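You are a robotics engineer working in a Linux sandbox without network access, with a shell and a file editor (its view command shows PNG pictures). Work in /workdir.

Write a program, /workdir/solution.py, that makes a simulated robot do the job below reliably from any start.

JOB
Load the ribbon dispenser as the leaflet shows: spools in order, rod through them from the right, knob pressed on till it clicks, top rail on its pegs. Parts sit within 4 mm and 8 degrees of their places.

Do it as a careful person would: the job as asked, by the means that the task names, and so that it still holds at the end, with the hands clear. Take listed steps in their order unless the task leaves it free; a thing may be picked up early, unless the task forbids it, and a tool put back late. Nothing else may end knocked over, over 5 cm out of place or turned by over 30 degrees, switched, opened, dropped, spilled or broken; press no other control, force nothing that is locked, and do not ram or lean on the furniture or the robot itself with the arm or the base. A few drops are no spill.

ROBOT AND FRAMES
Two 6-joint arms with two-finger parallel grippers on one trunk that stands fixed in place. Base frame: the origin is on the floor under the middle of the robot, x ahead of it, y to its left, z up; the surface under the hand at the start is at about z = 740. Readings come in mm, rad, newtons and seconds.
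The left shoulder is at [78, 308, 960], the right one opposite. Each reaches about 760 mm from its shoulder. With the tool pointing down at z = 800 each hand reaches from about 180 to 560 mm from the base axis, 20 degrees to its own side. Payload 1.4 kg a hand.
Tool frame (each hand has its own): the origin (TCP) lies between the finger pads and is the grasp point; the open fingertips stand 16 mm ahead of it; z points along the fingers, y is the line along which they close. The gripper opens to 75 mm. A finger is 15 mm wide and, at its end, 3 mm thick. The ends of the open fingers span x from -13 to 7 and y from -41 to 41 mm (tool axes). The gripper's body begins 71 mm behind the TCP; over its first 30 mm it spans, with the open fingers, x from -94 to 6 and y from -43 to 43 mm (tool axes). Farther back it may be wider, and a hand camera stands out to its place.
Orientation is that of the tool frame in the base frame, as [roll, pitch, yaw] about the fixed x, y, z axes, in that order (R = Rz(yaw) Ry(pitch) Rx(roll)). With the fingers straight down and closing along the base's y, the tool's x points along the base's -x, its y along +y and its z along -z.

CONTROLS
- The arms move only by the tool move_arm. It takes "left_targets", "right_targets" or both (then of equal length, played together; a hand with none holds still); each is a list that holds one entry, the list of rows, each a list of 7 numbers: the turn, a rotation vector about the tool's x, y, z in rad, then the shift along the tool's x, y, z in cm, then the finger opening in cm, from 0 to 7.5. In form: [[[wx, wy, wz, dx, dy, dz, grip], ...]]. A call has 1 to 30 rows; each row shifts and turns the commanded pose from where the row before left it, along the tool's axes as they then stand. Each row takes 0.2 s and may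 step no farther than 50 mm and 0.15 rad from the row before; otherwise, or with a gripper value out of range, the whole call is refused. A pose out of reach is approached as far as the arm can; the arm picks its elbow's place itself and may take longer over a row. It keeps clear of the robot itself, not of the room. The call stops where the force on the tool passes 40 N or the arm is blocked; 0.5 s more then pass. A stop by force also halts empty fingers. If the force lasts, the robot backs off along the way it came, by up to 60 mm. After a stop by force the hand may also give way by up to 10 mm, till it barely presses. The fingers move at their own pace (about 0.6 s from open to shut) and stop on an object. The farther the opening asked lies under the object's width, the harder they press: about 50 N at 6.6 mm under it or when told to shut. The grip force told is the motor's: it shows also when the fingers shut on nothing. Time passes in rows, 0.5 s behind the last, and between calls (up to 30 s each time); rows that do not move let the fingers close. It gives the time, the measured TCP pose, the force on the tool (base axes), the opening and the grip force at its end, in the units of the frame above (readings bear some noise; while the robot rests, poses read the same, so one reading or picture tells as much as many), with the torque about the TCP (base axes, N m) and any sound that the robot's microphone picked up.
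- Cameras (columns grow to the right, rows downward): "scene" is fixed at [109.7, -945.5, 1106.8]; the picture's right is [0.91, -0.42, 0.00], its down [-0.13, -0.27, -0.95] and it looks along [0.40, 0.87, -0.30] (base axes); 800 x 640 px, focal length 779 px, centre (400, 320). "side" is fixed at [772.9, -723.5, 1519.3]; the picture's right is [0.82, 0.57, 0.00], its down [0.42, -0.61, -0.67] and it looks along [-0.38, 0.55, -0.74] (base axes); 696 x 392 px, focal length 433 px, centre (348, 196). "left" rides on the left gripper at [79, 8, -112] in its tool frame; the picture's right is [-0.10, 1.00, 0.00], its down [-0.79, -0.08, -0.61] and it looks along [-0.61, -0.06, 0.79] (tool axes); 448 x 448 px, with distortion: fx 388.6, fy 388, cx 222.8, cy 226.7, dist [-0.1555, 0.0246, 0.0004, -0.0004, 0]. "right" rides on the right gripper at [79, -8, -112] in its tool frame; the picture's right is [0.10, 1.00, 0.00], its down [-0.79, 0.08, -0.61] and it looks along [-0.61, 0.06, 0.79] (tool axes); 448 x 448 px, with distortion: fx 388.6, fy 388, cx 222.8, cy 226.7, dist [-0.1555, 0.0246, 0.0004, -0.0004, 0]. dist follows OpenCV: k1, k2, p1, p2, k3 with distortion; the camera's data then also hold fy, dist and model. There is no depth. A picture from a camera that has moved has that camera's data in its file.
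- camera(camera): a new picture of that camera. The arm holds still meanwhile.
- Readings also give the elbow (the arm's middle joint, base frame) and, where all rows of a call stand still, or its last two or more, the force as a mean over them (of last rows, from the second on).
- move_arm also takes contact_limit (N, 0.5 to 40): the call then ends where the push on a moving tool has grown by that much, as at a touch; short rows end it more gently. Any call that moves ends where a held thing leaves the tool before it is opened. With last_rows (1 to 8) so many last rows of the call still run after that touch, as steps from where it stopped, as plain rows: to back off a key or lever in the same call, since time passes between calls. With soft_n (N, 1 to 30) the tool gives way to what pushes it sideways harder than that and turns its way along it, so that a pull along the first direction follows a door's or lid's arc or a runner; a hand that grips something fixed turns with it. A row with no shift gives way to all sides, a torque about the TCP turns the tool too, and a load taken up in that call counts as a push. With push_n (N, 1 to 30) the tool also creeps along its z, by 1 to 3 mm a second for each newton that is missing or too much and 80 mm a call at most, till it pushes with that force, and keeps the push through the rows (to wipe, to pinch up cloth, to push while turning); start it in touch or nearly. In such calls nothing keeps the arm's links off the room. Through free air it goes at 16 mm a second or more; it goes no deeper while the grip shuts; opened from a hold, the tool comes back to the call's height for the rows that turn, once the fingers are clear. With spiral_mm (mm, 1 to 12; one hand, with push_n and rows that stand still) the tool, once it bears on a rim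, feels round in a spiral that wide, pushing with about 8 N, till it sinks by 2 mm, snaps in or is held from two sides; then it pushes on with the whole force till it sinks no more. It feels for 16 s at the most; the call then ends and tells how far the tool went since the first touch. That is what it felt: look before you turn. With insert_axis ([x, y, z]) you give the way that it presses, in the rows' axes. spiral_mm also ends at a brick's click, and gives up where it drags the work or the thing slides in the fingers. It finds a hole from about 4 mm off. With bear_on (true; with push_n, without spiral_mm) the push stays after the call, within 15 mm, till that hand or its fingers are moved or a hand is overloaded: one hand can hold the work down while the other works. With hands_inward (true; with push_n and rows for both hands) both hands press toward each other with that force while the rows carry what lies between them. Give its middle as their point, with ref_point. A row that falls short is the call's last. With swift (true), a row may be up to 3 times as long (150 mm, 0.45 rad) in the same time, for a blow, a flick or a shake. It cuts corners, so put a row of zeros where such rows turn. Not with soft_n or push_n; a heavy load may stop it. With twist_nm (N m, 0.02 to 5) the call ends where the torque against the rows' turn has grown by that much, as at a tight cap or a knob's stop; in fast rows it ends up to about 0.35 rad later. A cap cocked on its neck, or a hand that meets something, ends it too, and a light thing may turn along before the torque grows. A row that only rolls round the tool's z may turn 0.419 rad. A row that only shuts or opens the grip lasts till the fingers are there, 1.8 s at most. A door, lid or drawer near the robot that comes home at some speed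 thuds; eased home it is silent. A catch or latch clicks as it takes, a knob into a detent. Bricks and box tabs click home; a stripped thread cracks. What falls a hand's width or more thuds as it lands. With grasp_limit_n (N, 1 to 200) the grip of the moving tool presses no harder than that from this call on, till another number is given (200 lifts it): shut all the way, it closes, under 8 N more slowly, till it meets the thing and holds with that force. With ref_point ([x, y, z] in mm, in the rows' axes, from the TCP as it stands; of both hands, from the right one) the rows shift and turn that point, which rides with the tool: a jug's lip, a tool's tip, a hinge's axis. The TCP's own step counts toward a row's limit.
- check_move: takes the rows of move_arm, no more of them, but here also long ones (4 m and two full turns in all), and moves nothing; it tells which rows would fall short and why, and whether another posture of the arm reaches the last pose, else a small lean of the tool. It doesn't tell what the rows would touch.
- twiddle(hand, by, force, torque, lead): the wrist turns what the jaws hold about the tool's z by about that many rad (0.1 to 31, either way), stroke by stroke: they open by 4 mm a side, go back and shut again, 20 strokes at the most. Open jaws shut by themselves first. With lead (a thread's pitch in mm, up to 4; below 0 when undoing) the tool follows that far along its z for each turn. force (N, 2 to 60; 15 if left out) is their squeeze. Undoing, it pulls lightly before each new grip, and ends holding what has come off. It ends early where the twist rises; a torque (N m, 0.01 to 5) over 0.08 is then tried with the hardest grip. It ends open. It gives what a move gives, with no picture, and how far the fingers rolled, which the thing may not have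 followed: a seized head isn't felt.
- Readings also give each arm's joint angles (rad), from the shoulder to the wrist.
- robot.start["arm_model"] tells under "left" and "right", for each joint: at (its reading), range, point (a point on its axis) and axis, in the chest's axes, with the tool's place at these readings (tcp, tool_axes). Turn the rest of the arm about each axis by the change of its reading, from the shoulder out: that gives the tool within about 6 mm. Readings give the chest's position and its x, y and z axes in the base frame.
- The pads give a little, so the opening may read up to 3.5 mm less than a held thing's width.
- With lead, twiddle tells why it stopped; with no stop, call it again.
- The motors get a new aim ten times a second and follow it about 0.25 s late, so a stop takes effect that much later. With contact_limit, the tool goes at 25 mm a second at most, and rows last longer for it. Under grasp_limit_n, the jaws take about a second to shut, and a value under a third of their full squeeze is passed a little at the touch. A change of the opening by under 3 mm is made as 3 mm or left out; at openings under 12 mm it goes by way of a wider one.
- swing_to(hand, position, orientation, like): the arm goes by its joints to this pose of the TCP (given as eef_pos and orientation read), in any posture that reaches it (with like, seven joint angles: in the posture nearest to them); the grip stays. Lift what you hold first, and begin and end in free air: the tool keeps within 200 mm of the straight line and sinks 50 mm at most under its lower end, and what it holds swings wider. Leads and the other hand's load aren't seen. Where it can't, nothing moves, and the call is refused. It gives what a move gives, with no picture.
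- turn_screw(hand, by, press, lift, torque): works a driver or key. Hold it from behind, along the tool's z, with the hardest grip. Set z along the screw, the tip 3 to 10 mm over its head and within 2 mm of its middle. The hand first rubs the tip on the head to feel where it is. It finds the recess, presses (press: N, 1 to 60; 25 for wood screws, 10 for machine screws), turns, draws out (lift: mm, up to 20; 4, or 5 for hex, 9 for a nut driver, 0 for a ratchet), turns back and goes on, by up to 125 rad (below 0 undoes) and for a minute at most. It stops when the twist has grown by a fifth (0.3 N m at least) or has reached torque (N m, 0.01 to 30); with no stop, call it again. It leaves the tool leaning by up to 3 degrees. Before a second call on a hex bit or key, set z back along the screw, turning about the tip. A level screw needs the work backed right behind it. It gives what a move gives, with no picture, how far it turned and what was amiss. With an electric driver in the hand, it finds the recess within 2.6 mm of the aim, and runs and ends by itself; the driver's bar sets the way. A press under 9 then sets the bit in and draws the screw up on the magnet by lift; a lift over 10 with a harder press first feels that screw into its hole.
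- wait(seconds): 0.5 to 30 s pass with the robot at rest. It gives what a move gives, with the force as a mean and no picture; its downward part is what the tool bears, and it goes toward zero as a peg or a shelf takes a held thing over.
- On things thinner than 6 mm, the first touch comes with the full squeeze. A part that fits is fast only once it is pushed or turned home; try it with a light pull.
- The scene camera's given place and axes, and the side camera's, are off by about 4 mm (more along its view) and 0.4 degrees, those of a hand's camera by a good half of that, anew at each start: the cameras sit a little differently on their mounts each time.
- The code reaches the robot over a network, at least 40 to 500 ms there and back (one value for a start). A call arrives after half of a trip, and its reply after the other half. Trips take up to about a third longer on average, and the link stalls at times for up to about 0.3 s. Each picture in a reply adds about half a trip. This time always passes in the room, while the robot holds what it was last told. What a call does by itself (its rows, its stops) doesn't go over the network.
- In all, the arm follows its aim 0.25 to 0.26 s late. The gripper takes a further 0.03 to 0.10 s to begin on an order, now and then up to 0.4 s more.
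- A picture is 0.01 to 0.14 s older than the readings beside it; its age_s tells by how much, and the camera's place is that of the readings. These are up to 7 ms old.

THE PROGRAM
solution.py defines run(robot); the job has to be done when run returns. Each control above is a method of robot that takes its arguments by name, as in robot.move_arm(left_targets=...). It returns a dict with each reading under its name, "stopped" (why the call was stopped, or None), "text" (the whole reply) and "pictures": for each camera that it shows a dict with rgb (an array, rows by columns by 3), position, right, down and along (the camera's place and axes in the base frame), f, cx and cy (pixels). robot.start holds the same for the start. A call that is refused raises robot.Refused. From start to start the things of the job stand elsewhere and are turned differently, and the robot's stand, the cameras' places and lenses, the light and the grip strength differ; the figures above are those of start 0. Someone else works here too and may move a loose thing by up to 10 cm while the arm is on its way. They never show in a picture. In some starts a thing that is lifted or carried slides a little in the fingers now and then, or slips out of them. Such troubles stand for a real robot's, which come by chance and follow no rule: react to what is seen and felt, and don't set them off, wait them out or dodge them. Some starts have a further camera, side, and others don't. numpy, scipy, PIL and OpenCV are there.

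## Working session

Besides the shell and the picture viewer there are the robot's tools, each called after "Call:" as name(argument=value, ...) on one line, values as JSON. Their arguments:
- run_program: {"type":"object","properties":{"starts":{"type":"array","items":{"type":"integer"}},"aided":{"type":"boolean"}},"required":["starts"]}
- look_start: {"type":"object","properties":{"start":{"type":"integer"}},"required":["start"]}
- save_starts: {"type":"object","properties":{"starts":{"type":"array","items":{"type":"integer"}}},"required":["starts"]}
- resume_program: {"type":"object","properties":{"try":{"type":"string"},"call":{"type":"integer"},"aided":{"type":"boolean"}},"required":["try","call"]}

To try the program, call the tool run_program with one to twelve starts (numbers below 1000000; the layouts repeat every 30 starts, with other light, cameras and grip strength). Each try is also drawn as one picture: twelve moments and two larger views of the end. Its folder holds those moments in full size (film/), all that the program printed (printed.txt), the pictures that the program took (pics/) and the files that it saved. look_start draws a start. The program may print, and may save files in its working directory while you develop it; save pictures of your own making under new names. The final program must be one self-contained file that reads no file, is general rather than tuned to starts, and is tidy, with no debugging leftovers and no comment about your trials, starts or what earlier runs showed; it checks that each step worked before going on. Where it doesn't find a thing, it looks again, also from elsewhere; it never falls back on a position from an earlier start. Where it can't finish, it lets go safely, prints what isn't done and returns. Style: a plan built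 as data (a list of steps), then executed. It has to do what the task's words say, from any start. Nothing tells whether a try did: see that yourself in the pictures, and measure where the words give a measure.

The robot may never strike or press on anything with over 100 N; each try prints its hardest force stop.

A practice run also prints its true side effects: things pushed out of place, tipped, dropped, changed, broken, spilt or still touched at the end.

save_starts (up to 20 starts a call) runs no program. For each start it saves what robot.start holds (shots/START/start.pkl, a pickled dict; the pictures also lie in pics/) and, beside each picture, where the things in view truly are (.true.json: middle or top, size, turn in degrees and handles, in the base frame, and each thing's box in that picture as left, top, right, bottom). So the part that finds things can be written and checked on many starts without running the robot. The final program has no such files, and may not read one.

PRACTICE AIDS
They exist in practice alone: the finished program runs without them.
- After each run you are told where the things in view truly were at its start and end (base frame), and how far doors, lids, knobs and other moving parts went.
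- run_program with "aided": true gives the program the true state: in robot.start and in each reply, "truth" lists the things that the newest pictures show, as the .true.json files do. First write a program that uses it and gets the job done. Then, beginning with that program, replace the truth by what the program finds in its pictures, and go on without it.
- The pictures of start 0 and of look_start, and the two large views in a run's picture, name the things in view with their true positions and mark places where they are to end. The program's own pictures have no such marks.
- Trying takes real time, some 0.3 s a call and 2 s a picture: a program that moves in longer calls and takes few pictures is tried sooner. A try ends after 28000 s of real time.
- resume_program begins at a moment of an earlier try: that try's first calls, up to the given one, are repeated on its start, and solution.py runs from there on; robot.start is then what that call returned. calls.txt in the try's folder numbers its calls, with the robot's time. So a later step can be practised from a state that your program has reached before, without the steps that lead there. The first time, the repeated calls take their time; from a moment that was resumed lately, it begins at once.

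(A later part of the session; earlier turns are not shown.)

```bash
cd /workdir; cat src/c_arm.py
```

```text
# --------------------------------------------------------------------------------------------- the arms

OPEN = 75.0
SAFE_HEIGHT = 130.0
HAND_CORNERS = [(x, y, z) for x, z in ((0, 16), (-94, -71), (92, -112)) for y in (-30, 30)]
FRICTION = np.array([0.3, 0.8, 0.6, 0.46, 0.48, 0.45]) * DEG
STIFFNESS = np.array([80, 80, 80, 10.5, 10.5, 10.5]) * 1000.0
AS_MM = np.array([1, 1, 1, 200, 200, 200])


class Chain:
    """An arm's joints as the robot describes them, in the base frame."""

    def __init__(self, model, chest):
        self.used = np.linalg.norm(model["axis"], axis=1) > 0.5
        self.rest, self.range, points, axes = (np.array(model[key], float)[self.used]
                                               for key in ("at", "range", "point", "axis"))
        self.points, self.axes = points + chest, unit(axes)
        self.tool = pose(np.add(model["tcp"], chest), turn(rotvec(np.transpose(model["tool_axes"]))))

    def forward(self, q):
        """The tool's pose, and how it moves with each joint."""
        T, points, axes = np.eye(4), [], []
        for point, axis, angle in zip(self.points, self.axes, q - self.rest):
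            points.append(apply(T, point))
            axes.append(T[:3, :3] @ axis)
            R = turn(axis * angle)
            T = T @ pose(point - R @ point, R)
        T = T @ self.tool
        return T, np.c_[np.cross(axes, T[:3, 3] - points), axes].T


def solve_joints(forward, target, q, limits):
    """The joint angles near q at which forward gives the target, or None."""
    for _ in range(40):
        T, J = forward(q)
        error, J = gap(T, target) * AS_MM, J * AS_MM[:, None]
        if norm(error) < 0.02:
            return q
        step = np.linalg.solve(J.T @ J + 25 * np.eye(6), J.T @ error)
        q = np.clip(q + step * min(1, 0.5 / np.abs(step).max()), *limits.T)
    return None


class Calibration:
    """Where a hand truly is for given joint angles: a Kalman filter that learns from the hand's pictures.

    Its state has six rows: the stand's offset, the joints' zeros, their sag, their slack, the tool's
    offset, and what is left over, which fades as the hand moves on.
    """
    LEFT_OVER = np.array([0.5, 0.5, 0.5, 0.002, 0.002, 0.002])

    def __init__(self, chain, board):
        self.chain, self.board = chain, board
        self.state = np.array([(0, 0, 4, 0, -DEG, 0), np.zeros(6), np.array([0, 0.6, -0.3, 1.1, 0.9, 0.1]) * DEG,
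                               np.array([-0.1, 0, 0, 0, -0.1, -0.1]) * DEG, np.zeros(6), np.zeros(6)])
        doubt = np.r_[10, 10, 4, 0.007, 0.007, 0.02, [0.012] * 3, [0.04] * 3, [0.007] * 6, [0.0012] * 6,
                      1.5, 1.5, 1.5, 0.008, 0.008, 0.008, self.LEFT_OVER]
        self.covariance = np.diag(doubt ** 2)

    @property
    def slack(self):
        return self.state[3]

    def load(self, q):
        return -self.chain.forward(q)[1][2] / 400

    def forward(self, q):
        stand, zero, sag, _, tool, left_over = self.state
        T, J = self.chain.forward(q + zero + sag * self.load(q))
        frame = nudged(np.eye(4), stand) @ inverse(self.board)
        return nudged(frame @ T @ nudged(np.eye(4), tool), left_over), np.kron(np.eye(2), frame[:3, :3]) @ J

    def sensitivity(self, q, way, eye):
        """How the pose of the hand's camera depends on the state."""
        T, J = self.forward(q)
        return carried(eye - T[:3, 3]) @ np.c_[carried(T[:3, 3]), J, J * self.load(q), J * way,
                                               np.kron(np.eye(2), T[:3, :3]), np.eye(6)]

    def fade(self, travel):
        kept = np.exp(-travel / 60)
        scale = np.r_[np.ones(30), [kept] * 6]
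        self.state[5] *= kept
        self.covariance *= np.outer(scale, scale)
        self.covariance[30:, 30:] += np.diag(self.LEFT_OVER ** 2 * (1 - kept ** 2))

    def learn(self, view, q, way):
        """Corrects the view's pose and the state by the grid in the picture; tells whether it could."""
        H, expected = self.sensitivity(q, way, view.eye), view.T
        before = H @ self.covariance @ H.T + np.diag(np.square(0.3 * self.LEFT_OVER))
        after = pose_from_grid(view, before)
        if after is not None:
            gain = self.covariance @ H.T @ np.linalg.inv(before)
            self.state += (gain @ gap(expected, view.T)).reshape(6, 6)
            self.covariance -= gain @ (before - after) @ gain.T
        return after is not None


class Arm:
    """One arm, steered by where its hand truly is."""

    def __init__(self, robot, name, board):
        self.robot, self.name, self.side = robot, name, 1 if name == "left" else -1
        self.chain = Chain(robot.start["arm_model"][name], robot.start["chest position"])
        self.calibration = Calibration(self.chain, board)
        self.motors, self.way, self.bias = self.chain.rest, np.zeros(6), np.zeros(6)
        self.sounds = []
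        self.read(robot.start)
        self.aim, self.goal, self.grip = self.told, self.joints, OPEN
        view = View(robot.start["pictures"][name])
        self.mount, self.mount_known = inverse(self.told) @ view.T, False
        self.check_mount(view)
        self.held, self.in_hand, self.way_out = None, np.eye(4), None

    def check_mount(self, view):
        if not self.mount_known and (mount := camera_mount(view, self.mount, self.opening)) is not None:
            self.mount, self.mount_known = mount, True

    def read(self, reply):
        """Takes in a reply; the motors' angles are refined by the told pose, which is read more finely."""
        value = {key.removeprefix(self.name + "_"): item for key, item in reply.items()}
        self.opening, self.force = value["grip_width"], np.array(value["force"])
        self.sounds += [line for line in reply["text"].splitlines() if line.startswith("heard")]
        self.told = pose(value["eef_pos"], Rotation.from_euler("xyz", value["orientation"]).as_matrix())
        rough = np.array(value["joint angles"])[self.chain.used]
        T, J = self.chain.forward(rough)
        J = J * AS_MM[:, None]
        motors = rough + np.linalg.solve(J.T @ J + 100 * np.eye(6), J.T @ (gap(T, self.told) * AS_MM))
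        self.calibration.fade(norm(J @ (motors - self.motors)) + 0.5)
        self.way = np.clip(self.way + (motors - self.motors) / (0.1 * DEG), -1, 1)
        self.motors = motors

    @property
    def joints(self):
        return self.motors + self.calibration.slack * self.way

    @property
    def T(self):
        return self.calibration.forward(self.joints)[0]

    def look(self):
        """A new picture from the hand's camera, placed in the board's frame."""
        self.read(self.robot.wait(seconds=0.5))
        view = View(self.robot.camera(camera=self.name)["pictures"][self.name])
        self.check_mount(view)
        view.T = self.T @ self.mount
        view.mask_hand(self.mount, self.opening)
        view.on_grid = self.calibration.learn(view, self.joints, self.way)
        view.balance()
        return view

    def solve(self, target, near=None, margin=0.08):
        return solve_joints(self.calibration.forward, target, self.chain.rest if near is None else near,
                            self.chain.range + (margin, -margin))

    def reaches(self, *targets):
        """Whether the hand gets to all the targets and stays clear of the robot's stand there."""
        corners = np.vstack([apply(self.calibration.board @ T, HAND_CORNERS) for T in targets])
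        clear = ((corners[:, 0] > 160) | (corners[:, 2] > 880)).all()
        return clear and all(self.solve(T) is not None for T in targets)

    def above(self, T, height):
        """T raised to the height, and drawn toward the shoulder as far as the reach asks."""
        T = shifted(T, max(height - T[2, 3], 0) * Z)
        inward = unit((apply(inverse(self.calibration.board), self.chain.points[0]) - T[:3, 3]) * (1, 1, 0))
        choices = (shifted(T, drawn * inward) for drawn in (0, 15, 30, -20, 50, -40, 80))
        return next((choice for choice in choices if self.solve(choice, margin=0.04) is not None), T)

    def line(self, target, step, q=None):
        """Joint angles along the straight way to the target, at most step mm apart; from q or the last goal."""
        q = self.goal if q is None else q
        start, path = self.calibration.forward(q)[0], []
        whole = gap(start, target)
        for share in eased(max(norm(whole[:3]), norm(whole[3:]) * 300), step):
            q = self.solve(nudged(start, share * whole), q, margin=0.02)
            if q is None:
                raise Trouble(f"the {self.name} hand can't reach far enough")
            path.append(q)
        return path

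    def swing(self, target, q):
        """Joint angles along the joints' own way from q to the target."""
        last = self.solve(target, margin=0.02)
        if last is None:
            raise Trouble(f"the {self.name} hand can't reach far enough")
        return [q + share * (last - q) for share in eased(400 * norm(last - q), 45)]

    def led(self, path):
        """Aims for the motors that lead each joint along the path by its friction, and then relax."""
        aims, lead = [], np.zeros(6)
        for q in path + path[-1:]:
            lead = np.clip(lead + (q - self.goal) / (0.05 * DEG), -1, 1)
            aims.append(q + self.bias + (FRICTION - self.calibration.slack) * lead)
            self.goal = q
        return aims + [self.goal + self.bias]

    def shaken(self, path, strength):
        """Aims along the path with a tremor that keeps the joints from sticking and then dies away."""
        swings = np.r_[[strength] * (len(path) - 1), np.geomspace(strength, 1, 16), 0]
        swings *= (-1) ** np.arange(len(swings))[::-1]
        self.goal = path[-1]
        return [q + self.bias + swing * FRICTION * (1, 1, -1, 1, 1, 1)
                for q, swing in zip(path + path[-1:] * 16, swings)]

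    def strained(self, point, last_force, force, rock=0.0):
        """Aims that lie so far beyond the joints that the hand, staying where it is, pushes at the point.

        At the full force the hand rocks round the point by the angle rock, so that nothing stays jammed.
        """
        T, J = self.calibration.forward(self.goal)
        J = carried(point - T[:3, 3]) @ J
        round_trip = [np.r_[0, 0, 0, np.cos(angle), 0, np.sin(angle)] * rock for angle in spread(0, 2 * np.pi, 0.6)]
        steps = [(push, np.zeros(6)) for push in np.linspace(last_force, force, 10)]
        steps += [(force, step) for step in (*round_trip * bool(rock), *np.zeros((4, 6)))]
        return [self.goal + self.bias + J[:3].T @ push / STIFFNESS + np.linalg.solve(J, step)
                + (-1) ** k * FRICTION * (k < len(steps) - 2) for k, (push, step) in enumerate(steps)]

    def rows(self, aims):
        """Rows for move_arm, rounded as the robot rounds them so that its aim stays known."""
        rows = []
        for q in aims:
            start = self.aim
            whole = gap(start, self.chain.forward(q)[0])
            count = int(max(norm(whole[:3]) / 48, norm(whole[3:]) / 0.145)) + 1
            for k in range(count):
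                step = inverse(self.aim) @ nudged(start, whole * (k + 1) / count)
                spin, shift = (rotvec(step[:3, :3]) / DEG).round(2) * DEG, step[:3, 3].round(1)
                self.aim = self.aim @ pose(shift, turn(spin))
                rows.append([*spin.tolist(), *(shift / 10).tolist(), self.grip / 10])
        return rows

    def route(self, target, height=SAFE_HEIGHT):
        """Aims that take the hand to the target, over the top of all that stands on the board."""
        path = self.line(self.above(self.calibration.forward(self.goal)[0], height), 30)
        over = self.above(target, height)
        try:
            path += self.line(over, 45, path[-1])
        except Trouble:
            path += self.swing(over, path[-1])
        return self.led(path + self.line(target, 30, path[-1]))

    def go(self, target, height=SAFE_HEIGHT):
        play({self: self.route(target, height)})
        self.check_arrival()

    def move(self, *targets, step=25.0):
        """Goes straight from one target to the next."""
        path = [self.goal]
        for target in targets:
            path += self.line(target, step, path[-1])
        play({self: self.led(path[1:])})

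    def check_arrival(self):
        miss = distance(self.T, self.calibration.forward(self.goal)[0])
        if miss > 15:
            raise Trouble(f"the {self.name} hand stopped {miss:.0f} mm short of its aim")

    def ease(self, target, step=1.5, strength=2.3):
        """Goes slowly and straight to the target, trembling, so that what it holds can find its way."""
        play({self: self.shaken(self.line(target, step), strength)})
        self.way = np.zeros(6)

    def settle(self, target, within=1.5):
        """Comes to rest at a near target in free air, as close as the joints allow."""
        for _ in range(5):
            self.ease(target, 6.0, 2.8)
            self.bias += 0.4 * np.clip(self.goal - self.joints, -0.5 * DEG, 0.5 * DEG)
            if norm(gap(self.T, target) * (1, 1, 0.6, 80, 80, 80)) < within:
                break

    def aim_anew(self):
        """After a move that fell short, makes the place where the hand is the one that it is aimed at."""
        angles = Rotation.from_matrix(self.told[:3, :3]).as_euler("xyz")
        self.aim, self.goal = self.told, self.joints
        with suppress(self.robot.Refused):
            self.read(self.robot.swing_to(hand=self.name, position=self.aim[:3, 3].tolist(),
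                                          orientation=angles.tolist()))

    def set_grip(self, opening, **options):
        self.grip = opening
        call({self: [[0] * 6 + [opening / 10]] * 2}, **options)


def eased(length, step):
    """Shares of a way, at most step mm apart, that start and end gently."""
    count = int(np.ceil(1.5 * length / step + 0.01))
    times = np.arange(1, count + 1) / count
    return times * times * (3 - 2 * times)


def call(rows, **options):
    """One call of move_arm with the rows of one arm or of both."""
    robot = next(iter(rows)).robot
    try:
        reply = robot.move_arm(**{f"{arm.name}_targets": [part] for arm, part in rows.items()}, **options)
    except robot.Refused as refusal:
        faults = [f"the move was refused: {refusal}"]
    else:
        for arm in rows:
            arm.read(reply)
        faults = [line for line in reply["text"].splitlines() if "out of reach" in line or "leant on" in line]
        faults += [reply["stopped"]] if reply["stopped"] else []
    if faults:
        for arm in rows:
            arm.aim_anew()
        raise Trouble(faults[-1])


def play(aims):
    """Sends one arm or both together through their motors' aims."""
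    rows = {arm: arm.rows(part) for arm, part in aims.items()}
    count = max(map(len, rows.values()), default=0)
    rows = {arm: part + [[0] * 6 + [arm.grip / 10]] * (count - len(part)) for arm, part in rows.items()}
    for first in range(0, count, 30):
        call({arm: part[first:first + 30] for arm, part in rows.items()})


def hand_pose(place, yaw, tilt=0.0, lean=0.0):
    """Fingers down, with the camera looking along yaw; tilt swings them that way, lean to the left of it."""
    return pose(place, turn(Z * yaw) @ turn(X * lean) @ turn(Y * (np.pi - tilt)))


def tip_pose(place, yaw, tilt=0.0):
    """The hand's pose that has the middle of its fingertips at the place."""
    return hand_pose(place, yaw, tilt) @ pose((-0.4, 0, -16))


def view_pose(spot, reach, yaw, tilt=0.0, lean=0.0):
    """The hand's pose from which its camera sees the spot that far away, clear of the fingers."""
    return hand_pose(spot, yaw, tilt, lean) @ pose((0.39 * reach - 79, 0, 112 - 0.92 * reach))


def sight(arm, spot, reach, yaws):
    """A pose that the arm gets to from which its camera sees the spot, looking along one of the yaws (degrees)."""
    for tilt, lean in ((10, 0), (20, 0), (0, 0), (15, 15), (15, -15), (-10, 0), (30, 0), (30, 30), (30, -30)):
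        for yaw in yaws:
            T = view_pose(spot, reach, yaw * DEG, tilt * DEG, lean * DEG)
            if arm.reaches(T):
                return T
    raise Trouble(f"the {arm.name} hand can't get its camera where it should look")
```

```bash
cd /workdir; sed -n 1,400p src/d_job.py
```

```text
# -------------------------------------------------------------------------------------------- the bench

ORDER = ("red", "black", "pink", "green", "white", "blue")
SPOOLS = {colour: spool_model(colour) for colour in (*ORDER, "yellow")}
PARTS = (DISPENSER, ROD, RAIL, *SPOOLS.values(), KNOB)

# Where the parts belong in the dispenser: how far to the left of its middle, and how high.
SEATS = {**{SPOOLS[colour]: ((2.5 - slot) * SLOT_PITCH, AXIS_HEIGHT) for slot, colour in enumerate(ORDER)},
         ROD: (ROD_MIDDLE, AXIS_HEIGHT), KNOB: (ROD_MIDDLE + KNOB_ON_ROD, AXIS_HEIGHT), RAIL: (0, RAIL_HEIGHT)}

# Rounds of looks over the board: the spot for the left hand (the right one mirrors it) and the ways to look.
LOOKOUTS = (((-70, 320, (90, 0, -90)), (70, 300, (0,)), (50, 190, (90, 45)), (0, 45, (90,))),
            ((-100, 210, (45, 0)), (0, 340, (0, 45)), (100, 110, (45, 0)), (-90, 90, (90, 45))))


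class Bench:
    """The two arms, the fixed camera and where the parts were last seen."""

    def __init__(self, robot):
        self.robot, self.arms = robot, []
        self.places, self.homes, self.fitted = {}, {}, set()

    def scene(self):
        view = View(self.robot.camera(camera="scene")["pictures"]["scene"])
        view.T = self.scene_pose
        view.balance()
        return view

    def others(self, *models):
        """All parts but these, as (shapes, pose) pairs."""
        places = {**self.places, **{arm.held: arm.T @ arm.in_hand for arm in self.arms if arm.held}}
        return [(other.shapes, T) for other, T in places.items() if other not in models]

    def obstacles(self, *models):
        """All parts but these, and the holders that they were laid out in."""
        return self.others(*models) + [(model.holder, flat_pose(*T[:2, 3], 0, yaw_of(T)))
                                       for model, T in self.homes.items()]

    def riders(self):
        """The parts that the dispenser carries."""
        local = {model: apply(inverse(self.places[DISPENSER]), T[:3, 3]) for model, T in self.places.items()}
        return [model for model, (x, y, z) in local.items() if abs(x) < 35 and abs(y) < 210 and z > 32]

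    def set_place(self, model, T):
        if model is DISPENSER and model in self.places:
            for part in self.riders():
                self.places[part] = T @ inverse(self.places[model]) @ self.places[part]
        self.places[model] = T

    def note(self, model, fit):
        """Keeps a sure fit as the part's place, the way round that it was; tells whether it was sure."""
        if fit.sure:
            axis = fit.T[:3, 1]
            if model.turn_span == np.pi and axis @ self.places.get(model, np.eye(4))[:3, 1] < 0:
                axis = -axis
            yaw, pitch = np.arctan2(-axis[0], axis[1]), pitch_of(axis)
            if abs(pitch) > 80 * DEG:
                yaw, pitch = 0, np.sign(pitch) * np.pi / 2
            self.set_place(model, flat_pose(*fit.T[:3, 3], yaw, pitch if abs(pitch) > DEG else 0))
        return fit.sure

    def measure(self, model, views, place=None):
        """Fits the part near the place, by default its last one; where it can rest there, as resting."""
        T = self.places[model] if place is None else place
        out_of_holder = bool(model.holder) and distance(T, self.homes.get(model, T)) > 10
        rests = (*model.rests[out_of_holder:], *model.perches[:1])
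        height, slope = min(rests, key=lambda rest: abs(rest[0] - T[2, 3]) + abs(rest[1] - 90 * abs(T[2, 1])))
        pitch = np.copysign(np.pi / 2, T[2, 1]) if slope == 90 else slope * DEG
        if abs(T[2, 3] - height) < 4.5 and abs(pitch_of(T[:3, 1]) - pitch) < 4 * DEG:
            return measure(model, views, flat_pose(*T[:2, 3], height, yaw_of(T), pitch), LEVEL, self.others(model))
        return measure(model, views, T, ASKEW, self.others(model))

    def seek(self, model, views, middle=(0, 0), half=BOARD_HALF + 30):
        """Looks for the part at its last place, within half of middle and on the dispenser; tells if it is found."""
        last = self.measure(model, views) if model in self.places else Fit(np.eye(4), 0.0, 0)
        if last.sure and last.support > 0.62:
            return self.note(model, last)
        fits = [find(model, views, model.rests, np.array(middle), half, self.others(model))]
        if DISPENSER in self.places and model in self.homes:
            fits.append(find(model, views, model.perches, self.places[DISPENSER][:2, 3], (70, 220), self.others(model)))
        fits = [self.measure(model, views, fit.T) for fit in fits if fit.sure]
        return self.note(model, max([last, *fits], key=lambda fit: fit.merit * fit.support * (1 + 0.3 * (fit is last))))

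    def follow(self, model, views):
        """Measures the part at or near its last place; gives how far it lies from there."""
        before = self.places[model]
        if not self.seek(model, views, before[:2, 3], (110, 110)):
            raise Trouble(f"the {model.name} isn't where it was seen")
        return distance(before, self.places[model], 50)

    def survey(self):
        """Looks over the whole board with both hands and the fixed camera for all loose parts."""
        views, missing = [], [model for model in PARTS if model not in self.fitted]
        for lookouts in LOOKOUTS:
            for x, y, yaws in lookouts:
                play({arm: arm.route(sight(arm, (x, y * arm.side, 0), 300, -arm.side * np.array(yaws)))
                      for arm in self.arms})
                views += [arm.look() for arm in self.arms]
            views.append(self.scene())
            missing = [model for model in missing if not self.seek(model, views)]
            self.homes = {**self.places, **self.homes}
            if not missing:
                return
        for model in missing:
            if model is not SPOOLS["yellow"]:
                raise Trouble(f"can't find the {model.name}")

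    def park(self, *arms):
        """Takes the hands up and aside; on the left, where the wall is, no farther than the board reaches."""
        left_end = apply(self.board, BOARD_HALF[1] * Y)[1]
        spots = {arm: inverse(self.board) @ hand_pose((290, min(420 * arm.side, left_end), 930), 0) for arm in arms}
        play({arm: arm.route(T) for arm, T in spots.items() if distance(arm.T, T) > 30})

    def other(self, arm):
        return self.right if arm is self.left else self.left


# --------------------------------------------------------------------------------- taking and letting go

@dataclass
class Grasp:
    """The hand's pose in a part's frame, the part's width there and the force that it takes."""
    T: np.ndarray
    width: float
    force: float

    @property
    def opening(self):
        return min(self.width + 28, OPEN)


def all_round(diameter, length, depth):
    """Grasps on a round part: across it at all slants, reaching so deep past its middle, and on its two ends."""
    across = [Grasp(hand_pose((0, 0, 0), yaw * DEG, tilt * DEG) @ pose((-0.4, 0, depth - 16)), diameter, 18)
              for tilt in (0, 25, -25, -45, 50) for yaw in (-90, 90)]
    return across + [Grasp(tip_pose((0, 0, -depth), yaw * DEG), length, 18) for yaw in (0, 180)]


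SPOOL_GRASPS = [Grasp(tip_pose((0, y, z), -90 * DEG, tilt * DEG), 50, 18)
                for y, z, tilt in ((2.6, -8, 0), *[(0, -8, 22)] * 4, (1, -6, 32))]
ROD_GRASP = Grasp(tip_pose((0, -99, -8), -90 * DEG, -10 * DEG), 21.4, 60)
KNOB_GRASP = Grasp(tip_pose((0, 2, -2.3), -90 * DEG, 38 * DEG), 22, 12)
RAIL_GRASPS = [Grasp(tip_pose((0, 0, z), 90 * DEG), 28, 40) for z in (-7.5, -3)]
DISPENSER_GRASPS = [Grasp(flat_pose(0, 0, 0, yaw * DEG) @ tip_pose((-2, 0, z), 0, tilt * DEG), width, 30)
                    for yaw, z, width in ((0, 22, 57), (180, 22, 57), (90, 19, 60), (-90, 19, 60))
                    for tilt in (0, 15, 30)]
SPARE_GRASPS = {
    **{spool: all_round(50, 22, 6) for spool in SPOOLS.values()},
    KNOB: all_round(22, 20, 4),
    ROD: [Grasp(tip_pose((0, -99, -6), yaw * DEG, tilt * DEG), 21.4, 60) for tilt in (0, 25) for yaw in (-90, 90)],
    RAIL: [Grasp(tip_pose((0, y, z), 90 * DEG, tilt * DEG), 28, 60)
           for y in (0, -35, 35, -70, 70) for z, tilt in ((-3, 0), (-1, 25))],
}


def placings(model, T):
    """The poses that are the same to the part as T, beginning with those that leave the hand upright."""
    rolls = range(0, 360, 20) if abs(T[2, 1]) > 0.9 else (0, 8, 15, -8, 22, -15, 30)
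    for roll in rolls if model.rolls else (0,):
        for flip in (0, np.pi) if model.two_way else (0,):
            yield T @ pose(R=turn(-Y * roll * DEG) @ turn(Z * flip))


def is_free(hand, opening, obstacles):
    """Whether a hand can come down to this pose without touching the board or the obstacles."""
    points = apply(hand, hand_points(opening))
    return hand[2, 2] < -0.6 and points[:, 2].min() > 0.2 and not hidden(points, hand[:3, 3] + 5000 * Z, obstacles).any()


def hold_for(bench, arm, model, place, grasps):
    """The first of the grasps that the arm can use on the part at the place, and the placing for it; or None."""
    obstacles = bench.obstacles(model)
    for grasp in grasps:
        for placing in placings(model, place):
            hand = placing @ grasp.T
            if is_free(hand, grasp.opening, obstacles) and arm.reaches(hand, shifted(hand, 40 * Z)):
                return grasp, placing
    return None


def hole_shows(view, face):
    """Whether the end of the knob that lies at the origin of the pose face has a dark hole in its middle."""
    ring = KNOB.shapes[0].ring(spread(0, 2 * np.pi, 0.4))
    middle, rim = (np.median(view.pick(view.rgb[..., 0], view.project(apply(face, radius * ring))[0]))
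                   for radius in (1.5, 7))
    return middle < 0.7 * rim


def orient_knob(bench, view):
    """Turns the knob's place round where the picture shows that its hole is at the other end."""
    T = bench.places[KNOB]
    facing = unit(apply(inverse(T), view.eye))[1]
    if abs(facing) > 0.3 and hole_shows(view, T @ pose(np.sign(facing) * 10 * Y)) != (facing < 0):
        bench.places[KNOB] = flat_pose(*T[:3, 3], yaw_of(T) + np.pi * (abs(T[2, 1]) < 1), -pitch_of(T[:3, 1]))


def look_closely(bench, arm, model, grasps):
    """Hovers over the part till its place is confirmed; tells whether one of the grasps can be used there."""
    for _ in range(4):
        before = bench.places[model]
        if not (hold := hold_for(bench, arm, model, before, grasps)):
            return False
        hand = hold[1] @ hold[0].T
        arm.go(arm.above(hand @ pose(-40 * Z), hand[2, 3] + 65))
        bench.follow(model, [view := arm.look()])
        if model is KNOB:
            orient_knob(bench, view)
        if distance(before, bench.places[model], 50) < 8 and hold_for(bench, arm, model, bench.places[model], grasps):
            return True
    raise Trouble(f"the {model.name} doesn't stay in one place")


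def grip(bench, arm, model, grasps):
    """From above the part, goes down and grips it."""
    grasp, placing = hold_for(bench, arm, model, bench.places[model], grasps)
    way_round, arm.grip = inverse(bench.places[model]) @ placing, grasp.opening
    arm.move(shifted(placing @ grasp.T, 10 * Z))
    for _ in range(3):
        arm.settle(placing @ grasp.T)
        if not bench.note(model, bench.measure(model, [arm.look()])):
            raise Trouble(f"the {model.name} doesn't show between the fingers")
        placing = bench.places[model] @ way_round
        if distance(arm.T, placing @ grasp.T) < 3:
            break
    else:
        raise Trouble(f"the fingers don't get round the {model.name}")
    arm.in_hand = inverse(arm.T) @ placing
    arm.in_hand[1, 3] = 0
    arm.set_grip(0, grasp_limit_n=grasp.force)
    if not grasp.width - 5 < arm.opening < grasp.width + 2:
        raise Trouble(f"the fingers closed to {arm.opening:.0f} mm on the {model.name}, not to {grasp.width:.0f}")
    arm.held, arm.grasp = model, grasp


def still_held(arm):
    return arm.held is not None and arm.opening > arm.grasp.width - 6


def check_hold(bench, arm, views):
    """Measures anew how the held part sits in the hand, where it may have slid or swung."""
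    if not still_held(arm):
        raise Trouble(f"the {arm.held.name} has left the fingers")
    best = Fit(np.eye(4), 0.0, 0, -1.0)
    for drop, swing, reach in ((0, 0, 8), (0, 0, 16), (6, 0, 12), (0, 0.15, 16), (0, -0.15, 16)):
        guess = shifted(arm.T @ pose(R=turn(Y * swing)) @ arm.in_hand, -drop * Z)
        fit = measure(arm.held, views, guess, [3, 0.5, 3, 0.02, 0.06, 0.02], bench.others(arm.held),
                      axes=arm.T[:3, :3], reach=reach)
        if fit.sure and (fit.support > 1.25 * best.support or not best.sure):
            best = fit
        if best.support > 0.62:
            break
    if not best.sure:
        raise Trouble(f"the {arm.held.name} doesn't show in the hand")
    arm.in_hand = inverse(arm.T) @ best.T


def let_go(bench, arm, away=45 * Z):
    """Opens the fingers, no wider than needed, and draws the hand away."""
    if arm.held:
        bench.note(arm.held, Fit(arm.T @ arm.in_hand, 1.0, 100))
    arm.held = arm.way_out = None
    arm.set_grip(min(arm.opening + 16, OPEN))
    arm.move(arm.above(shifted(arm.T, away * (1, 1, 0)), arm.T[2, 3] + away[2]), step=12)
    arm.grip = OPEN


def spare_places(bench, model):
    """Where the part can be laid down: in its holder, or else on a free spot of the board."""
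    home, points = bench.homes[model], points_on([(model.shapes, np.eye(4))])
    if cKDTree(points_on(bench.others(model))).query(apply(home, points))[0].min() > 8:
        yield home
    clutter = cKDTree(points_on(bench.obstacles(model)))
    spots = sorted(np.mgrid[-90:91:45, -270:271:45].reshape(2, -1).T, key=lambda spot: norm(spot - home[:2, 3]))
    for x, y in spots:
        for yaw in (0, 45, -45, 135, -135):
            T = flat_pose(x, y, 0.5 - points[:, 2].min(), yaw * DEG)
            there = apply(T, points)
            if (np.abs(there[:, :2]) < BOARD_HALF - 15).all() and clutter.query(there)[0].min() > 20:
                yield T


def landing_for(bench, arm, model, place, grasp):
    """How the part, held at the grasp, can be set down at the place: level, or a little tipped if it is short."""
    for pitch in (0, 15, -15) if model.rolls and model is not ROD else (0,):
        if hold := hold_for(bench, arm, model, place @ flat_pose(0, 0, abs(pitch) / 6, 0, pitch * DEG), [grasp]):
            return hold[1] @ grasp.T
    return None


def put_down(bench, arm, hand):
    arm.go(shifted(hand, 15 * Z))
    arm.ease(shifted(hand, Z), step=3)
    let_go(bench, arm)


def lay_ready(bench, worker, model, grasps):
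    """Moves a part that lies awkwardly to where the worker can use one of the grasps on it."""
    picks = [(arm, grasp) for arm in (worker, bench.other(worker)) for grasp in SPARE_GRASPS[model]
             if hold_for(bench, arm, model, bench.places[model], [grasp])]
    goals = (place for place in spare_places(bench, model) if picks and hold_for(bench, worker, model, place, grasps))
    for place, (arm, grasp) in ((place, pick) for place in goals for pick in picks):
        if (hand := landing_for(bench, arm, model, place, grasp)) is not None:
            bench.park(bench.other(arm))
            before = bench.places[model]
            if look_closely(bench, arm, model, [grasp]) and before[:3, 1] @ bench.places[model][:3, 1] > 0:
                grip(bench, arm, model, [grasp])
                put_down(bench, arm, hand)
            return bench.park(*[arm] * (arm is not worker))
    raise Trouble(f"no hand can get hold of the {model.name} where it lies")


def get_ready_to_grip(bench, arm, model, grasps):
    """Brings the hand over the part, after laying that ready if none of the grasps can be used on it."""
    for _ in range(4):
        if look_closely(bench, arm, model, grasps):
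            return
        if bench.other(arm).held:
            raise Trouble(f"the {model.name} lies awkwardly")
        lay_ready(bench, arm, model, grasps)
    raise Trouble(f"the {model.name} doesn't come to lie right")


def take(bench, arm, model, grasps):
    get_ready_to_grip(bench, arm, model, grasps)
    grip(bench, arm, model, grasps)


def free_hands(bench):
    """Backs the hands out of their work; a part that isn't fitted is laid down again."""
    for arm in bench.arms:
        arm.read(bench.robot.wait(seconds=0.5))
        if not still_held(arm):
            arm.held = None
        if arm.held and arm.way_out is not None:
            way_out, arm.way_out = arm.way_out, None
            arm.move(way_out, step=8)
        if arm.held is DISPENSER:
            arm.ease(flat_pose(*(arm.T @ arm.in_hand)[:2, 3], 0, yaw_of(arm.T @ arm.in_hand)) @ inverse(arm.in_hand), 3)
        if arm.held in (None, DISPENSER, *bench.fitted):
            let_go(bench, arm)
    for arm in bench.arms:
        if model := arm.held:
            bench.park(bench.other(arm))
            grasp = Grasp(inverse(arm.in_hand), arm.grasp.width, arm.grasp.force)
            hands = (landing_for(bench, arm, model, place, grasp) for place in spare_places(bench, model))
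            hand = next((hand for hand in hands if hand is not None), None)
            if hand is None:
                raise Trouble(f"there is no place to lay the {model.name} down")
            put_down(bench, arm, hand)
    bench.park(*bench.arms)


# ------------------------------------------------------------------------------------ getting ready

def find_bearings(bench):
    """Finds the board in the fixed camera's picture and sets both arms up to work in its frame."""
    view = View(bench.robot.camera(camera="scene")["pictures"]["scene"])
    told, board = view.T, find_board(view)
    if board is None:
        raise Trouble("the board doesn't show")
    view.T = inverse(board) @ told
    doubt = carried(view.eye) @ np.diag(np.square([8, 8, 4, 0.01, 0.01, 0.02])) @ carried(view.eye).T
    pose_from_grid(view, doubt + np.diag(np.square([4, 4, 4, 0.005, 0.005, 0.005])))
    board, bench.scene_pose = told @ inverse(view.T), view.T
    bench.board = flat_pose(*board[:2, 3], BOARD_TOP, yaw_of(board))
    bench.left, bench.right = bench.arms = [Arm(bench.robot, name, bench.board) for name in ("left", "right")]


def workable(bench, D, spare=0.0):
    """Whether both hands can do all their work on a dispenser at D, with so many mm to spare."""
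    def within(arm, y, z, grasp, lean=0):
        hand = D @ pose((0, y, z), turn(-Y * lean * DEG)) @ grasp.T
        ways = (X - Y, Y - X) if spare else (X,)
        return arm.reaches(*(shifted(hand, spare * way) for way in ways)) and is_free(hand, grasp.opening, clutter)

    left, right, clutter = bench.left, bench.right, bench.obstacles(DISPENSER, *bench.riders())
    near = apply(inverse(D), points_on(clutter))
    beside = np.linalg.norm(np.maximum(np.abs(near[:, :2]) - (40, 95), 0), axis=1) < 20 + spare
    in_line = (np.abs(near[:, 0]) < 25) & (np.abs(near[:, 1] + 110) < 240) & (near[:, 2] > 26)
    return (abs(yaw_of(D)) < 8 * DEG and not (beside | in_line).any()
            and all(within(left, SEATS[SPOOLS[ORDER[slot]]][0], AXIS_HEIGHT + rise, SPOOL_GRASPS[slot], 15)
                    for slot, rise in ((0, 0), (0, 70), (5, 0), (5, 55)))
            and within(left, 110, AXIS_HEIGHT, KNOB_GRASP)
            and all(within(right, y, AXIS_HEIGHT, ROD_GRASP) for y in (20, -225))
            and all(within(right, 0, z, RAIL_GRASPS[0]) for z in (RAIL_HEIGHT, 105)))


def work_place(bench):
    handy = apply(inverse(bench.board), (370, -90, BOARD_TOP))
    places = sorted((flat_pose(x, y, 0) for x in range(-100, 41, 15) for y in range(-45, 76, 15)),
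                    key=lambda T: norm(T[:3, 3] - handy))
    for spare in (8.0, 3.0, 0.0):
        for T in places:
            if workable(bench, T, spare):
                return T
    raise Trouble("there is no place for the dispenser that both hands reach")
```

```bash
cd /workdir; sed -n 400,710p src/d_job.py; cat src/e_plan.py src/z_debug.py
```

```text
def label_shows(view, D):
    """Whether the side of the dispenser that faces the camera has the red lettering in its middle."""
    spots = np.mgrid[40:41, -55:56, 3:11].reshape(3, -1).T * (np.sign(apply(inverse(D), view.eye)[0]), 1, 1)
    uv, ok = view.project(apply(D, spots))
    if ok.mean() < 0.8:
        raise Trouble("the dispenser's side is out of view")
    redness, aside = np.log(view.pick(view.rgb, uv) + 10) @ REDNESS[:, 0], np.abs(spots[:, 1])
    return redness[ok & (aside < 17)].mean() - np.median(redness[ok & (aside > 22)]) > 0.07


def look_at_dispenser(bench):
    """Measures the dispenser from one of its long sides and, while it is empty, finds out which is its front."""
    arm = bench.right
    for _ in range(3):
        D = bench.places[DISPENSER]
        yaw = wrapped(yaw_of(D) - 0.4, np.pi) + 0.4
        arm.go(sight(arm, apply(D, 15 * Z), 260, (yaw / DEG, wrapped(yaw + np.pi) / DEG)))
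        if bench.follow(DISPENSER, [view := arm.look()]) < 15:
            D = bench.places[DISPENSER]
            if not bench.riders() and label_shows(view, D) != (apply(inverse(D), view.eye)[0] < 0):
                bench.set_place(DISPENSER, D @ flat_pose(0, 0, 0, np.pi))
            return bench.places[DISPENSER]
    raise Trouble("the dispenser doesn't stay in one place")


def carry_plan(bench, D, goal):
    """A hand, a grasp, and the dispenser's way to the goal or as far round toward it as the wrist turns."""
    clutter, plans = cKDTree(points_on(bench.obstacles(DISPENSER, *bench.riders()))[:, :2]), []
    middles = sorted(np.mgrid[-60:61:20, -40:61:20].reshape(2, -1).T,
                     key=lambda spot: norm(spot - goal[:2, 3]) - 8 * min(clutter.query(spot)[0], 130))
    for arm in (bench.right, bench.left):
        grasps = [grasp for grasp in DISPENSER_GRASPS if hold_for(bench, arm, DISPENSER, D, [grasp])]
        for grasp, middle, sense in ((g, m, s) for g in grasps for m in middles[:2] for s in (1, -1)):
            whole, way = sense * (-sense * yaw_of(D) % (2 * np.pi)), [D]
            for yaw in yaw_of(D) + np.linspace(0, whole, int(abs(whole) / 0.25) + 2):
                if not arm.reaches(flat_pose(*middle, 16, yaw) @ grasp.T):
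                    break
                way.append(flat_pose(*middle, 0, yaw))
            else:
                way += [goal] * arm.reaches(goal @ grasp.T, goal @ pose(60 * Z) @ grasp.T)
            cost = 10 * abs(yaw_of(way[-1])) + (way[-1] is not goal) + 0.01 * len(way)
            plans.append((cost + 15 * (grasp.width > 58) + 0.1 * grasp.T[2, 2], arm, grasp, way))
        if plans:
            return min(plans, key=lambda plan: plan[0])[1:]
    raise Trouble("the dispenser is out of reach")


def set_up_dispenser(bench):
    """Turns and moves the dispenser till its front faces the robot at a place where both hands can work."""
    for _ in range(5):
        bench.park(bench.left)
        D = look_at_dispenser(bench)
        if workable(bench, D):
            return bench.park(bench.right)
        arm, grasp, way = carry_plan(bench, D, work_place(bench))
        bench.park(bench.other(arm))
        if look_closely(bench, arm, DISPENSER, [grasp]) and distance(D, bench.places[DISPENSER], 50) < 15:
            grip(bench, arm, DISPENSER, [grasp])
            arm.move(shifted(arm.T, 18 * Z), step=8)
            arm.move(*(shifted(T, 18 * Z) @ grasp.T for T in way[1:]), step=30)
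            arm.move(way[-1] @ grasp.T, step=4)
            let_go(bench, arm)
    raise Trouble("the dispenser doesn't get to face the robot")


# ---------------------------------------------------------------------------------------- the loading

# Sideways and upward shifts, in mm, for further tries at a hole.
NUDGES = ((0, 0), (0, 1.5), (1.5, 0), (0, -1.5), (-1.5, 0))


def seat(bench, y, z=AXIS_HEIGHT):
    return bench.places[DISPENSER] @ pose((0, y, z))


def in_dispenser(bench, arm, y=0.0):
    """Where the point of the held part that lies so far along its axis is, in the dispenser's frame."""
    return apply(inverse(bench.places[DISPENSER]) @ arm.T @ arm.in_hand, y * Y)


def track_dispenser(bench, views, within=12):
    if (moved := bench.follow(DISPENSER, views)) > within:
        raise Trouble(f"the dispenser has moved by {moved:.0f} mm")


def is_seated(bench, model, within=3.0):
    """Whether the part was last seen at its seat, to that many mm and to 5 degrees."""
    T, place = bench.places[model], seat(bench, *SEATS[model])
    straight = abs(T[:3, 1] @ place[:3, 1]) if model.two_way else T[:3, 1] @ place[:3, 1]
    return distance(T, place) < within and straight > np.cos(5 * DEG)


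def confirm(bench, model, views, freedom=LEVEL, within=3.0):
    """Checks in the views that the part sits at its seat."""
    fit = measure(model, views, seat(bench, *SEATS[model]), freedom, bench.others(model))
    if not (bench.note(model, fit) and is_seated(bench, model, within)):
        bench.fitted.discard(model)
        raise Trouble(f"the {model.name} doesn't sit in its place")
    bench.fitted.add(model)


def load_spool(bench, colour, slot):
    arm, spool = bench.left, SPOOLS[colour]

    def hand(aside, rise):
        return seat(bench, SEATS[spool][0] + aside, AXIS_HEIGHT + rise) @ lean @ inverse(arm.in_hand)

    if is_seated(bench, spool):
        return bench.fitted.add(spool)
    bench.park(bench.right)
    take(bench, arm, spool, [SPOOL_GRASPS[slot]])
    for lean in (pose(R=turn(-Y * roll * DEG)) for roll in (0, 8, 15, -8, 22)):
        if arm.reaches(hand(0, 0), hand(0, 55)):
            break
    aside = (-8, -4, -4, -4, -4, 2)[slot]
    arm.go(arm.above(hand(aside, 65), 0))
    check_hold(bench, arm, [view := arm.look()])
    track_dispenser(bench, [view])
    arm.move(hand(aside, 26), step=12)
    for aside in (1.2, 2.2, 0.0, 3.0):
        arm.settle(hand(0, 20))
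        check_hold(bench, arm, [view := arm.look()])
        track_dispenser(bench, [view])
        arm.settle(hand(aside, 18), within=0.9)
        arm.ease(hand(aside - 1, 8), step=1.0)
        if in_dispenser(bench, arm)[2] < AXIS_HEIGHT + 12:
            break
    else:
        raise Trouble(f"the {spool.name} stays on top of a divider")
    arm.ease(hand(0, 4 if slot == 5 else 1), step=3)
    let_go(bench, arm, np.array([0, -2 if slot == 0 else 0, 45]))
    track_dispenser(bench, [view := arm.look()])
    confirm(bench, spool, [view])


def insert_rod(bench):
    """Pushes the rod home while the left hand's camera watches; the right hand keeps hold of its head."""
    arm, watcher = bench.right, bench.left

    def hand(tip, across=0.0, up=0.0):
        return seat(bench, tip - ROD_TIP) @ pose((across, 0, up)) @ inverse(arm.in_hand)

    def watch(y, reach, yaws):
        watcher.go(sight(watcher, apply(seat(bench, y), 0 * Y), reach, yaws))

    def tip():
        return in_dispenser(bench, arm, ROD_TIP)

    bench.park(watcher)
    bench.fitted.discard(ROD)
    take(bench, arm, ROD, [ROD_GRASP])
    outside = -PLATE_OUTSIDE - 25
    if tip()[1] < -PLATE_OUTSIDE or norm(tip()[::2] - (0, AXIS_HEIGHT)) > 8:
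        arm.go(arm.above(hand(outside), 110))
        watch(-110, 270, (-30, -45, -15, -60))
        track_dispenser(bench, [watcher.look()])
        arm.move(hand(outside), step=15)
        for _ in range(3):
            arm.settle(hand(outside))
            before, views = tip(), [arm.look(), watcher.look(), bench.scene()]
            check_hold(bench, arm, views)
            track_dispenser(bench, views[:2])
            if norm(tip() - before) < 10:
                break
        arm.settle(hand(outside + 19))
    arm.way_out = hand(outside)
    watch(95, 230, (-45, -60, -30, -90))
    for depth in [y for y in (-70, -20, 30, 68, 92) if y > tip()[1]] + [ROD_TIP + ROD_MIDDLE]:
        for nudge in NUDGES:
            arm.ease(hand(depth, *nudge), step=4)
            track_dispenser(bench, [view := watcher.look()], 60)
            log("rod", depth, nudge, tip())
            if tip()[1] > depth - 4:
                break
            arm.ease(hand(tip()[1] - 12), step=4)
            check_hold(bench, arm, [arm.look(), watcher.look(), bench.scene()])
        else:
            raise Trouble("the rod doesn't go through")
    check_hold(bench, arm, [arm.look(), view, bench.scene()])
    log("rod in", tip())
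    if abs(in_dispenser(bench, arm)[1] - ROD_MIDDLE) > 5:
        raise Trouble("the rod's head doesn't come up to the dispenser")
    arm.way_out, bench.places[ROD] = None, arm.T @ arm.in_hand
    bench.fitted.add(ROD)


def squeeze_together(bench):
    """Presses the hands toward each other along the rod, ever harder, till a click is heard; tells if it was."""
    knob, last = seat(bench, *SEATS[KNOB]), 0
    bench.left.sounds = []
    for force in (6, 12, 18, 23, 27, 31, 0):
        clicked = any(word in sound for sound in bench.left.sounds for word in ("snap", "click"))
        force *= not clicked
        play({arm: arm.strained(knob[:3, 3], -arm.side * last * knob[:3, 1], -arm.side * force * knob[:3, 1],
                                3 * DEG * (arm is bench.left and force > 10)) for arm in bench.arms})
        log("press", force, in_dispenser(bench, bench.left, -10), in_dispenser(bench, bench.right, ROD_TIP), bench.left.force, bench.right.force)
        if not force:
            return clicked
        last = force


def press_knob(bench):
    """The left hand presses the knob on the rod's tip while the right hand backs the rod's head."""
    arm, holder = bench.left, bench.right

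    def hand(face, across=0.0, up=0.0):
        return seat(bench, face + 10) @ pose((across, 0, up)) @ inverse(arm.in_hand)

    if KNOB in bench.fitted:
        return
    if holder.held is not ROD:
        get_ready_to_grip(bench, arm, KNOB, [KNOB_GRASP])
        insert_rod(bench)
    take(bench, arm, KNOB, [KNOB_GRASP])
    arm.move(shifted(arm.T, 20 * Z), step=8)
    arm.set_grip(0, grasp_limit_n=60)
    arm.go(hand(135, up=40))
    check_hold(bench, arm, [view := arm.look()])
    track_dispenser(bench, [view])
    arm.way_out = hand(125)
    arm.move(hand(125), step=10)
    for nudge in NUDGES:
        arm.settle(hand(115))
        check_hold(bench, arm, [view := arm.look()])
        track_dispenser(bench, [view])
        arm.settle(hand(112, *nudge))
        arm.ease(hand(95, *nudge), step=2)
        log("on", in_dispenser(bench, arm, -10), in_dispenser(bench, holder, ROD_TIP))
        if in_dispenser(bench, holder, ROD_TIP)[1] - in_dispenser(bench, arm, -10)[1] > 6:
            break
    else:
        raise Trouble("the knob doesn't slip over the rod's tip")
    if not squeeze_together(bench):
        raise Trouble("the knob doesn't click")
    bench.fitted.add(KNOB)
    let_go(bench, arm, np.array([0, 20, 45]))


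def fit_rail(bench):
    arm = bench.right

    def hand(height, along=0.0, across=0.0):
        return seat(bench, along, height) @ pose(across * X) @ way_round @ inverse(arm.in_hand)

    def ends():
        return np.array([in_dispenser(bench, arm, y) for y in (-PEG_PLACE, PEG_PLACE)])

    def look():
        views = [arm.look(), bench.scene()]
        check_hold(bench, arm, views)
        track_dispenser(bench, views[:1])

    if is_seated(bench, RAIL, 2):
        return bench.fitted.add(RAIL)
    bench.park(bench.left)
    take(bench, arm, RAIL, RAIL_GRASPS)
    way_round = np.eye(4)
    arm.go(hand(108))
    look()
    for nudge in NUDGES:
        arm.settle(hand(97))
        look()
        arm.settle(hand(94, *nudge), within=0.7)
        log("rail", *ends())
        arm.ease(hand(84, *nudge), step=1.0)
        log("rail", *ends())
        look()
        log("rail", *ends())
        if ends()[:, 2].max() < 88.5:
            break
    else:
        raise Trouble("the rail stays on top of a peg")
    arm.ease(hand(RAIL_HEIGHT - 2), step=1.0)
    log("rail", *ends(), arm.force)
    let_go(bench, arm)
    track_dispenser(bench, [view := arm.look()])
    confirm(bench, RAIL, [view, bench.scene()], ASKEW, 2)


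def centre_rod(bench):
    """Sets the rod, with the knob on it, in the middle of its play, and lets go of its head."""
    arm, watcher = bench.right, bench.left
    if arm.held is ROD:
        for _ in range(3):
            track_dispenser(bench, [view := watcher.look()])
            fit = bench.measure(KNOB, [view, bench.scene()], place := seat(bench, *SEATS[KNOB]))
            off = apply(inverse(place), fit.T[:3, 3])[1]
            log("centre", off, in_dispenser(bench, arm))
            if not fit.sure or abs(off) < 1:
                break
            arm.ease(shifted(arm.T, -off * seat(bench, 0)[:3, 1]), step=1.0)
        let_go(bench, arm, np.array([0, -8, 55]))


def inspect(bench):
    """Looks at the loaded dispenser from both ends, and takes the hands away."""
    views = []
    for arm in bench.arms:
        bench.park(bench.other(arm))
        arm.go(sight(arm, apply(seat(bench, 70 * arm.side), 0 * Y), 260, -arm.side * np.array([45, 60, 30, 90])))
        views.append(arm.look())
    bench.park(*bench.arms)
    views.append(bench.scene())
    track_dispenser(bench, views, 200)
    for model in SEATS:
        confirm(bench, model, views, ASKEW if model is RAIL else LEVEL, 4)
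        log("final", model.name, gap(seat(bench, *SEATS[model]), bench.places[model]) * U)


# --------------------------------------------------------------------------------------------- the plan

@dataclass
class Step:
    name: str
    action: object
    arguments: tuple = ()
    on_dispenser: bool = True
    tries: int = 5


PLAN = [
    Step("find the board", find_bearings, on_dispenser=False),
    Step("find the parts", Bench.survey, on_dispenser=False, tries=2),
    Step("turn the dispenser to face the robot", set_up_dispenser, on_dispenser=False),
    *(Step(f"load the {colour} spool", load_spool, (colour, slot)) for slot, colour in enumerate(ORDER)),
    Step("push the rod through", insert_rod),
    Step("press the knob on", press_knob),
    Step("centre the rod", centre_rod),
    Step("put the rail on its pegs", fit_rail),
    Step("check the whole", inspect, tries=2),
]


def say(*words):
    print(*words)


def recover(bench, step):
    """Frees the hands and takes stock, so that the step can begin afresh."""
    if bench.homes:
        free_hands(bench)
        bench.survey()
    if step.on_dispenser and not workable(bench, bench.places[DISPENSER]):
        set_up_dispenser(bench)


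def attempt(bench, step):
    for count in range(step.tries):
        try:
            if count:
                recover(bench, step)
            step.action(bench, *step.arguments)
            return True
        except Trouble as trouble:
            say(f"{step.name}: {trouble}")
    return False


def stand_down(bench):
    """Lays down what the hands hold and takes them away."""
    for _ in range(3):
        try:
            return bench.arms and free_hands(bench)
        except Trouble as trouble:
            say(f"freeing the hands: {trouble}")


def carry_out(bench, steps):
    for index, step in enumerate(steps):
        if not attempt(bench, step):
            stand_down(bench)
            say("Not done:", "; ".join(step.name for step in steps[index:]))
            return


def run(robot):
    carry_out(Bench(robot), PLAN)


import pickle,traceback,base64,zlib,io,time
np.set_printoptions(precision=2,suppress=True,linewidth=170)
U=np.array([1,1,1,57.3,57.3,57.3])
SAVED=[];NOW=[0,0];RESUME=None
def log(*a):
    with open('log.txt','a') as f: print('%d/%.0f'%tuple(NOW),*[('%.2f'%x if isinstance(x,float) else x) for x in a],file=f)
class Proxy:
    def __init__(s,r):s.r=r;s.start=r.start;s.Refused=r.Refused
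    def __getattr__(s,n):
        def f(**k):
            NOW[0]+=1;r=getattr(s.r,n)(**k);NOW[1]=r.get('time',NOW[1]);note_truth(r)
            if n!='camera':
                for l in r['text'].split('\n'):
                    if not l.startswith(('stops so far','time','left_','right_','chest','left joints','right joints')):log('  TEXT',l)
                if r.get('stopped'):log('  STOPPED',r['stopped'])
            return r
        return f
def keep(v,tag=''):
    pickle.dump(dict(v.__dict__,maps={},rgb=v.rgb.astype('u1'),tag=tag,fits=None),open('v%03d.pkl'%len(SAVED),'wb'));v.k=len(SAVED);SAVED.append(tag)
_look=Arm.look
def look(self):
    b=self.T;t=self.told;v=_look(self);v.hand=self.T;v.opening=self.opening;v.mount=self.mount;keep(v,self.name)
    log(' look',v.k,self.name,v.on_grid,(gap(b,self.T)*U).round(1),'creep %.1f'%norm(gap(t,self.told)[:3]),'at',self.T[:3,3].round(),'grip',self.opening);return v
Arm.look=look
_scene=Bench.scene
def scene(self):
    v=_scene(self);keep(v,'scene');log(' scene',v.k);return v
Bench.scene=scene
_measure=measure;DEPTH=[0]
def record(m,views,f):
    with open('fits.pkl','ab') as o:pickle.dump((m.name,[v.k for v in views],f.T,f.support,f.merit),o)
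def measure(m,views,guess,*a,**o):
    f=_measure(m,views,guess,*a,**o)
    if not DEPTH[0]:log('  fit',m.name,(gap(guess,f.T)*U).round(1),'sup',f.support,'merit',float(f.merit),'n',f.points);record(m,views,f)
    return f
_find=find
def find(m,views,*a,**o):
    DEPTH[0]+=1;f=_find(m,views,*a,**o);DEPTH[0]-=1
    log('  FIND',m.name,f.T[:3,3].round(1),'yaw',float(yaw_of(f.T)/DEG),'pitch',float(np.arcsin(f.T[2,1])/DEG),'sup',f.support,'merit',float(f.merit));record(m,views,f);return f
_tinit=Trouble.__init__
def tinit(self,*a):_tinit(self,*a);self.logged=False
Trouble.__init__=tinit
CLASSES={c.__name__:c for c in(Bench,Arm,Chain,Calibration,Grasp)}
class Pk(pickle.Pickler):
    def persistent_id(s,o):
        if isinstance(o,Proxy):return 'robot'
        if isinstance(o,Model):return 'm:'+o.name
        if isinstance(o,type) and o.__name__ in CLASSES:return 'c:'+o.__name__
def unpk(b,robot):
    class Up(pickle.Unpickler):
        def persistent_load(s,i):return robot if i=='robot' else CLASSES[i[2:]] if i[0]=='c' else {m.name:m for m in PARTS}[i[2:]]
    return Up(io.BytesIO(b)).load()
def checkpoint(bench,k):
    with open('c%d.pkl'%k,'wb') as f:Pk(f).dump(bench)
    open('c%d.txt'%k,'w').write(str(NOW[0]))
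_attempt=attempt
_ease=Arm.ease
_play=play
def play(aims):
    t=_play(aims)
    with open('moves.txt','a') as f:
        for a in aims:print(NOW[0],a.name,len(aims[a]),(gap(a.calibration.forward(a.goal)[0],a.T)*U).round(1),'F',a.force,file=f)
    return t
def ease(self,target,*a,**o):
    _ease(self,target,*a,**o)
    with open('ease.txt','a') as f:print(NOW[0],self.name,a,o,(gap(target,self.T)*U).round(1),'q',((self.joints-self.goal)/DEG).round(2),'bias',(self.bias/DEG).round(2),file=f)
Arm.ease=ease
def attempt(bench,step):
    k=PLAN.index(step);checkpoint(bench,k);log('STEP',k,step.name,'real %.0f'%(time.time()-T0));return _attempt(bench,step)
_print=print
def say(*a):
    log('SAY',*a);_print(str(NOW[0]),*[str(x)[:110] for x in a])
def _wrap(name):
    f=globals()[name]
    def g(*a,**o):
        log(' >',name,*[x.name for x in a if hasattr(x,'name')]);return f(*a,**o)
    globals()[name]=g
for _n in('lay_ready','free_hands','grip','put_down','recover','carry_plan'):_wrap(_n)
_run=run;T0=time.time()
def run(robot):
    robot=Proxy(robot)
    if RESUME is None:_run(robot)
    else:
        k,NOW[0],data=RESUME;bench=unpk(zlib.decompress(base64.b64decode(data)),robot);carry_out(bench,PLAN[k:])
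    log('END real %.0f'%(time.time()-T0))
TRUE={}
def note_truth(r):
    for t in r.get('truth') or []:
        TRUE[t['name']]=t
        pickle.dump((NOW[0],t),open('truths.pkl','ab'))
```

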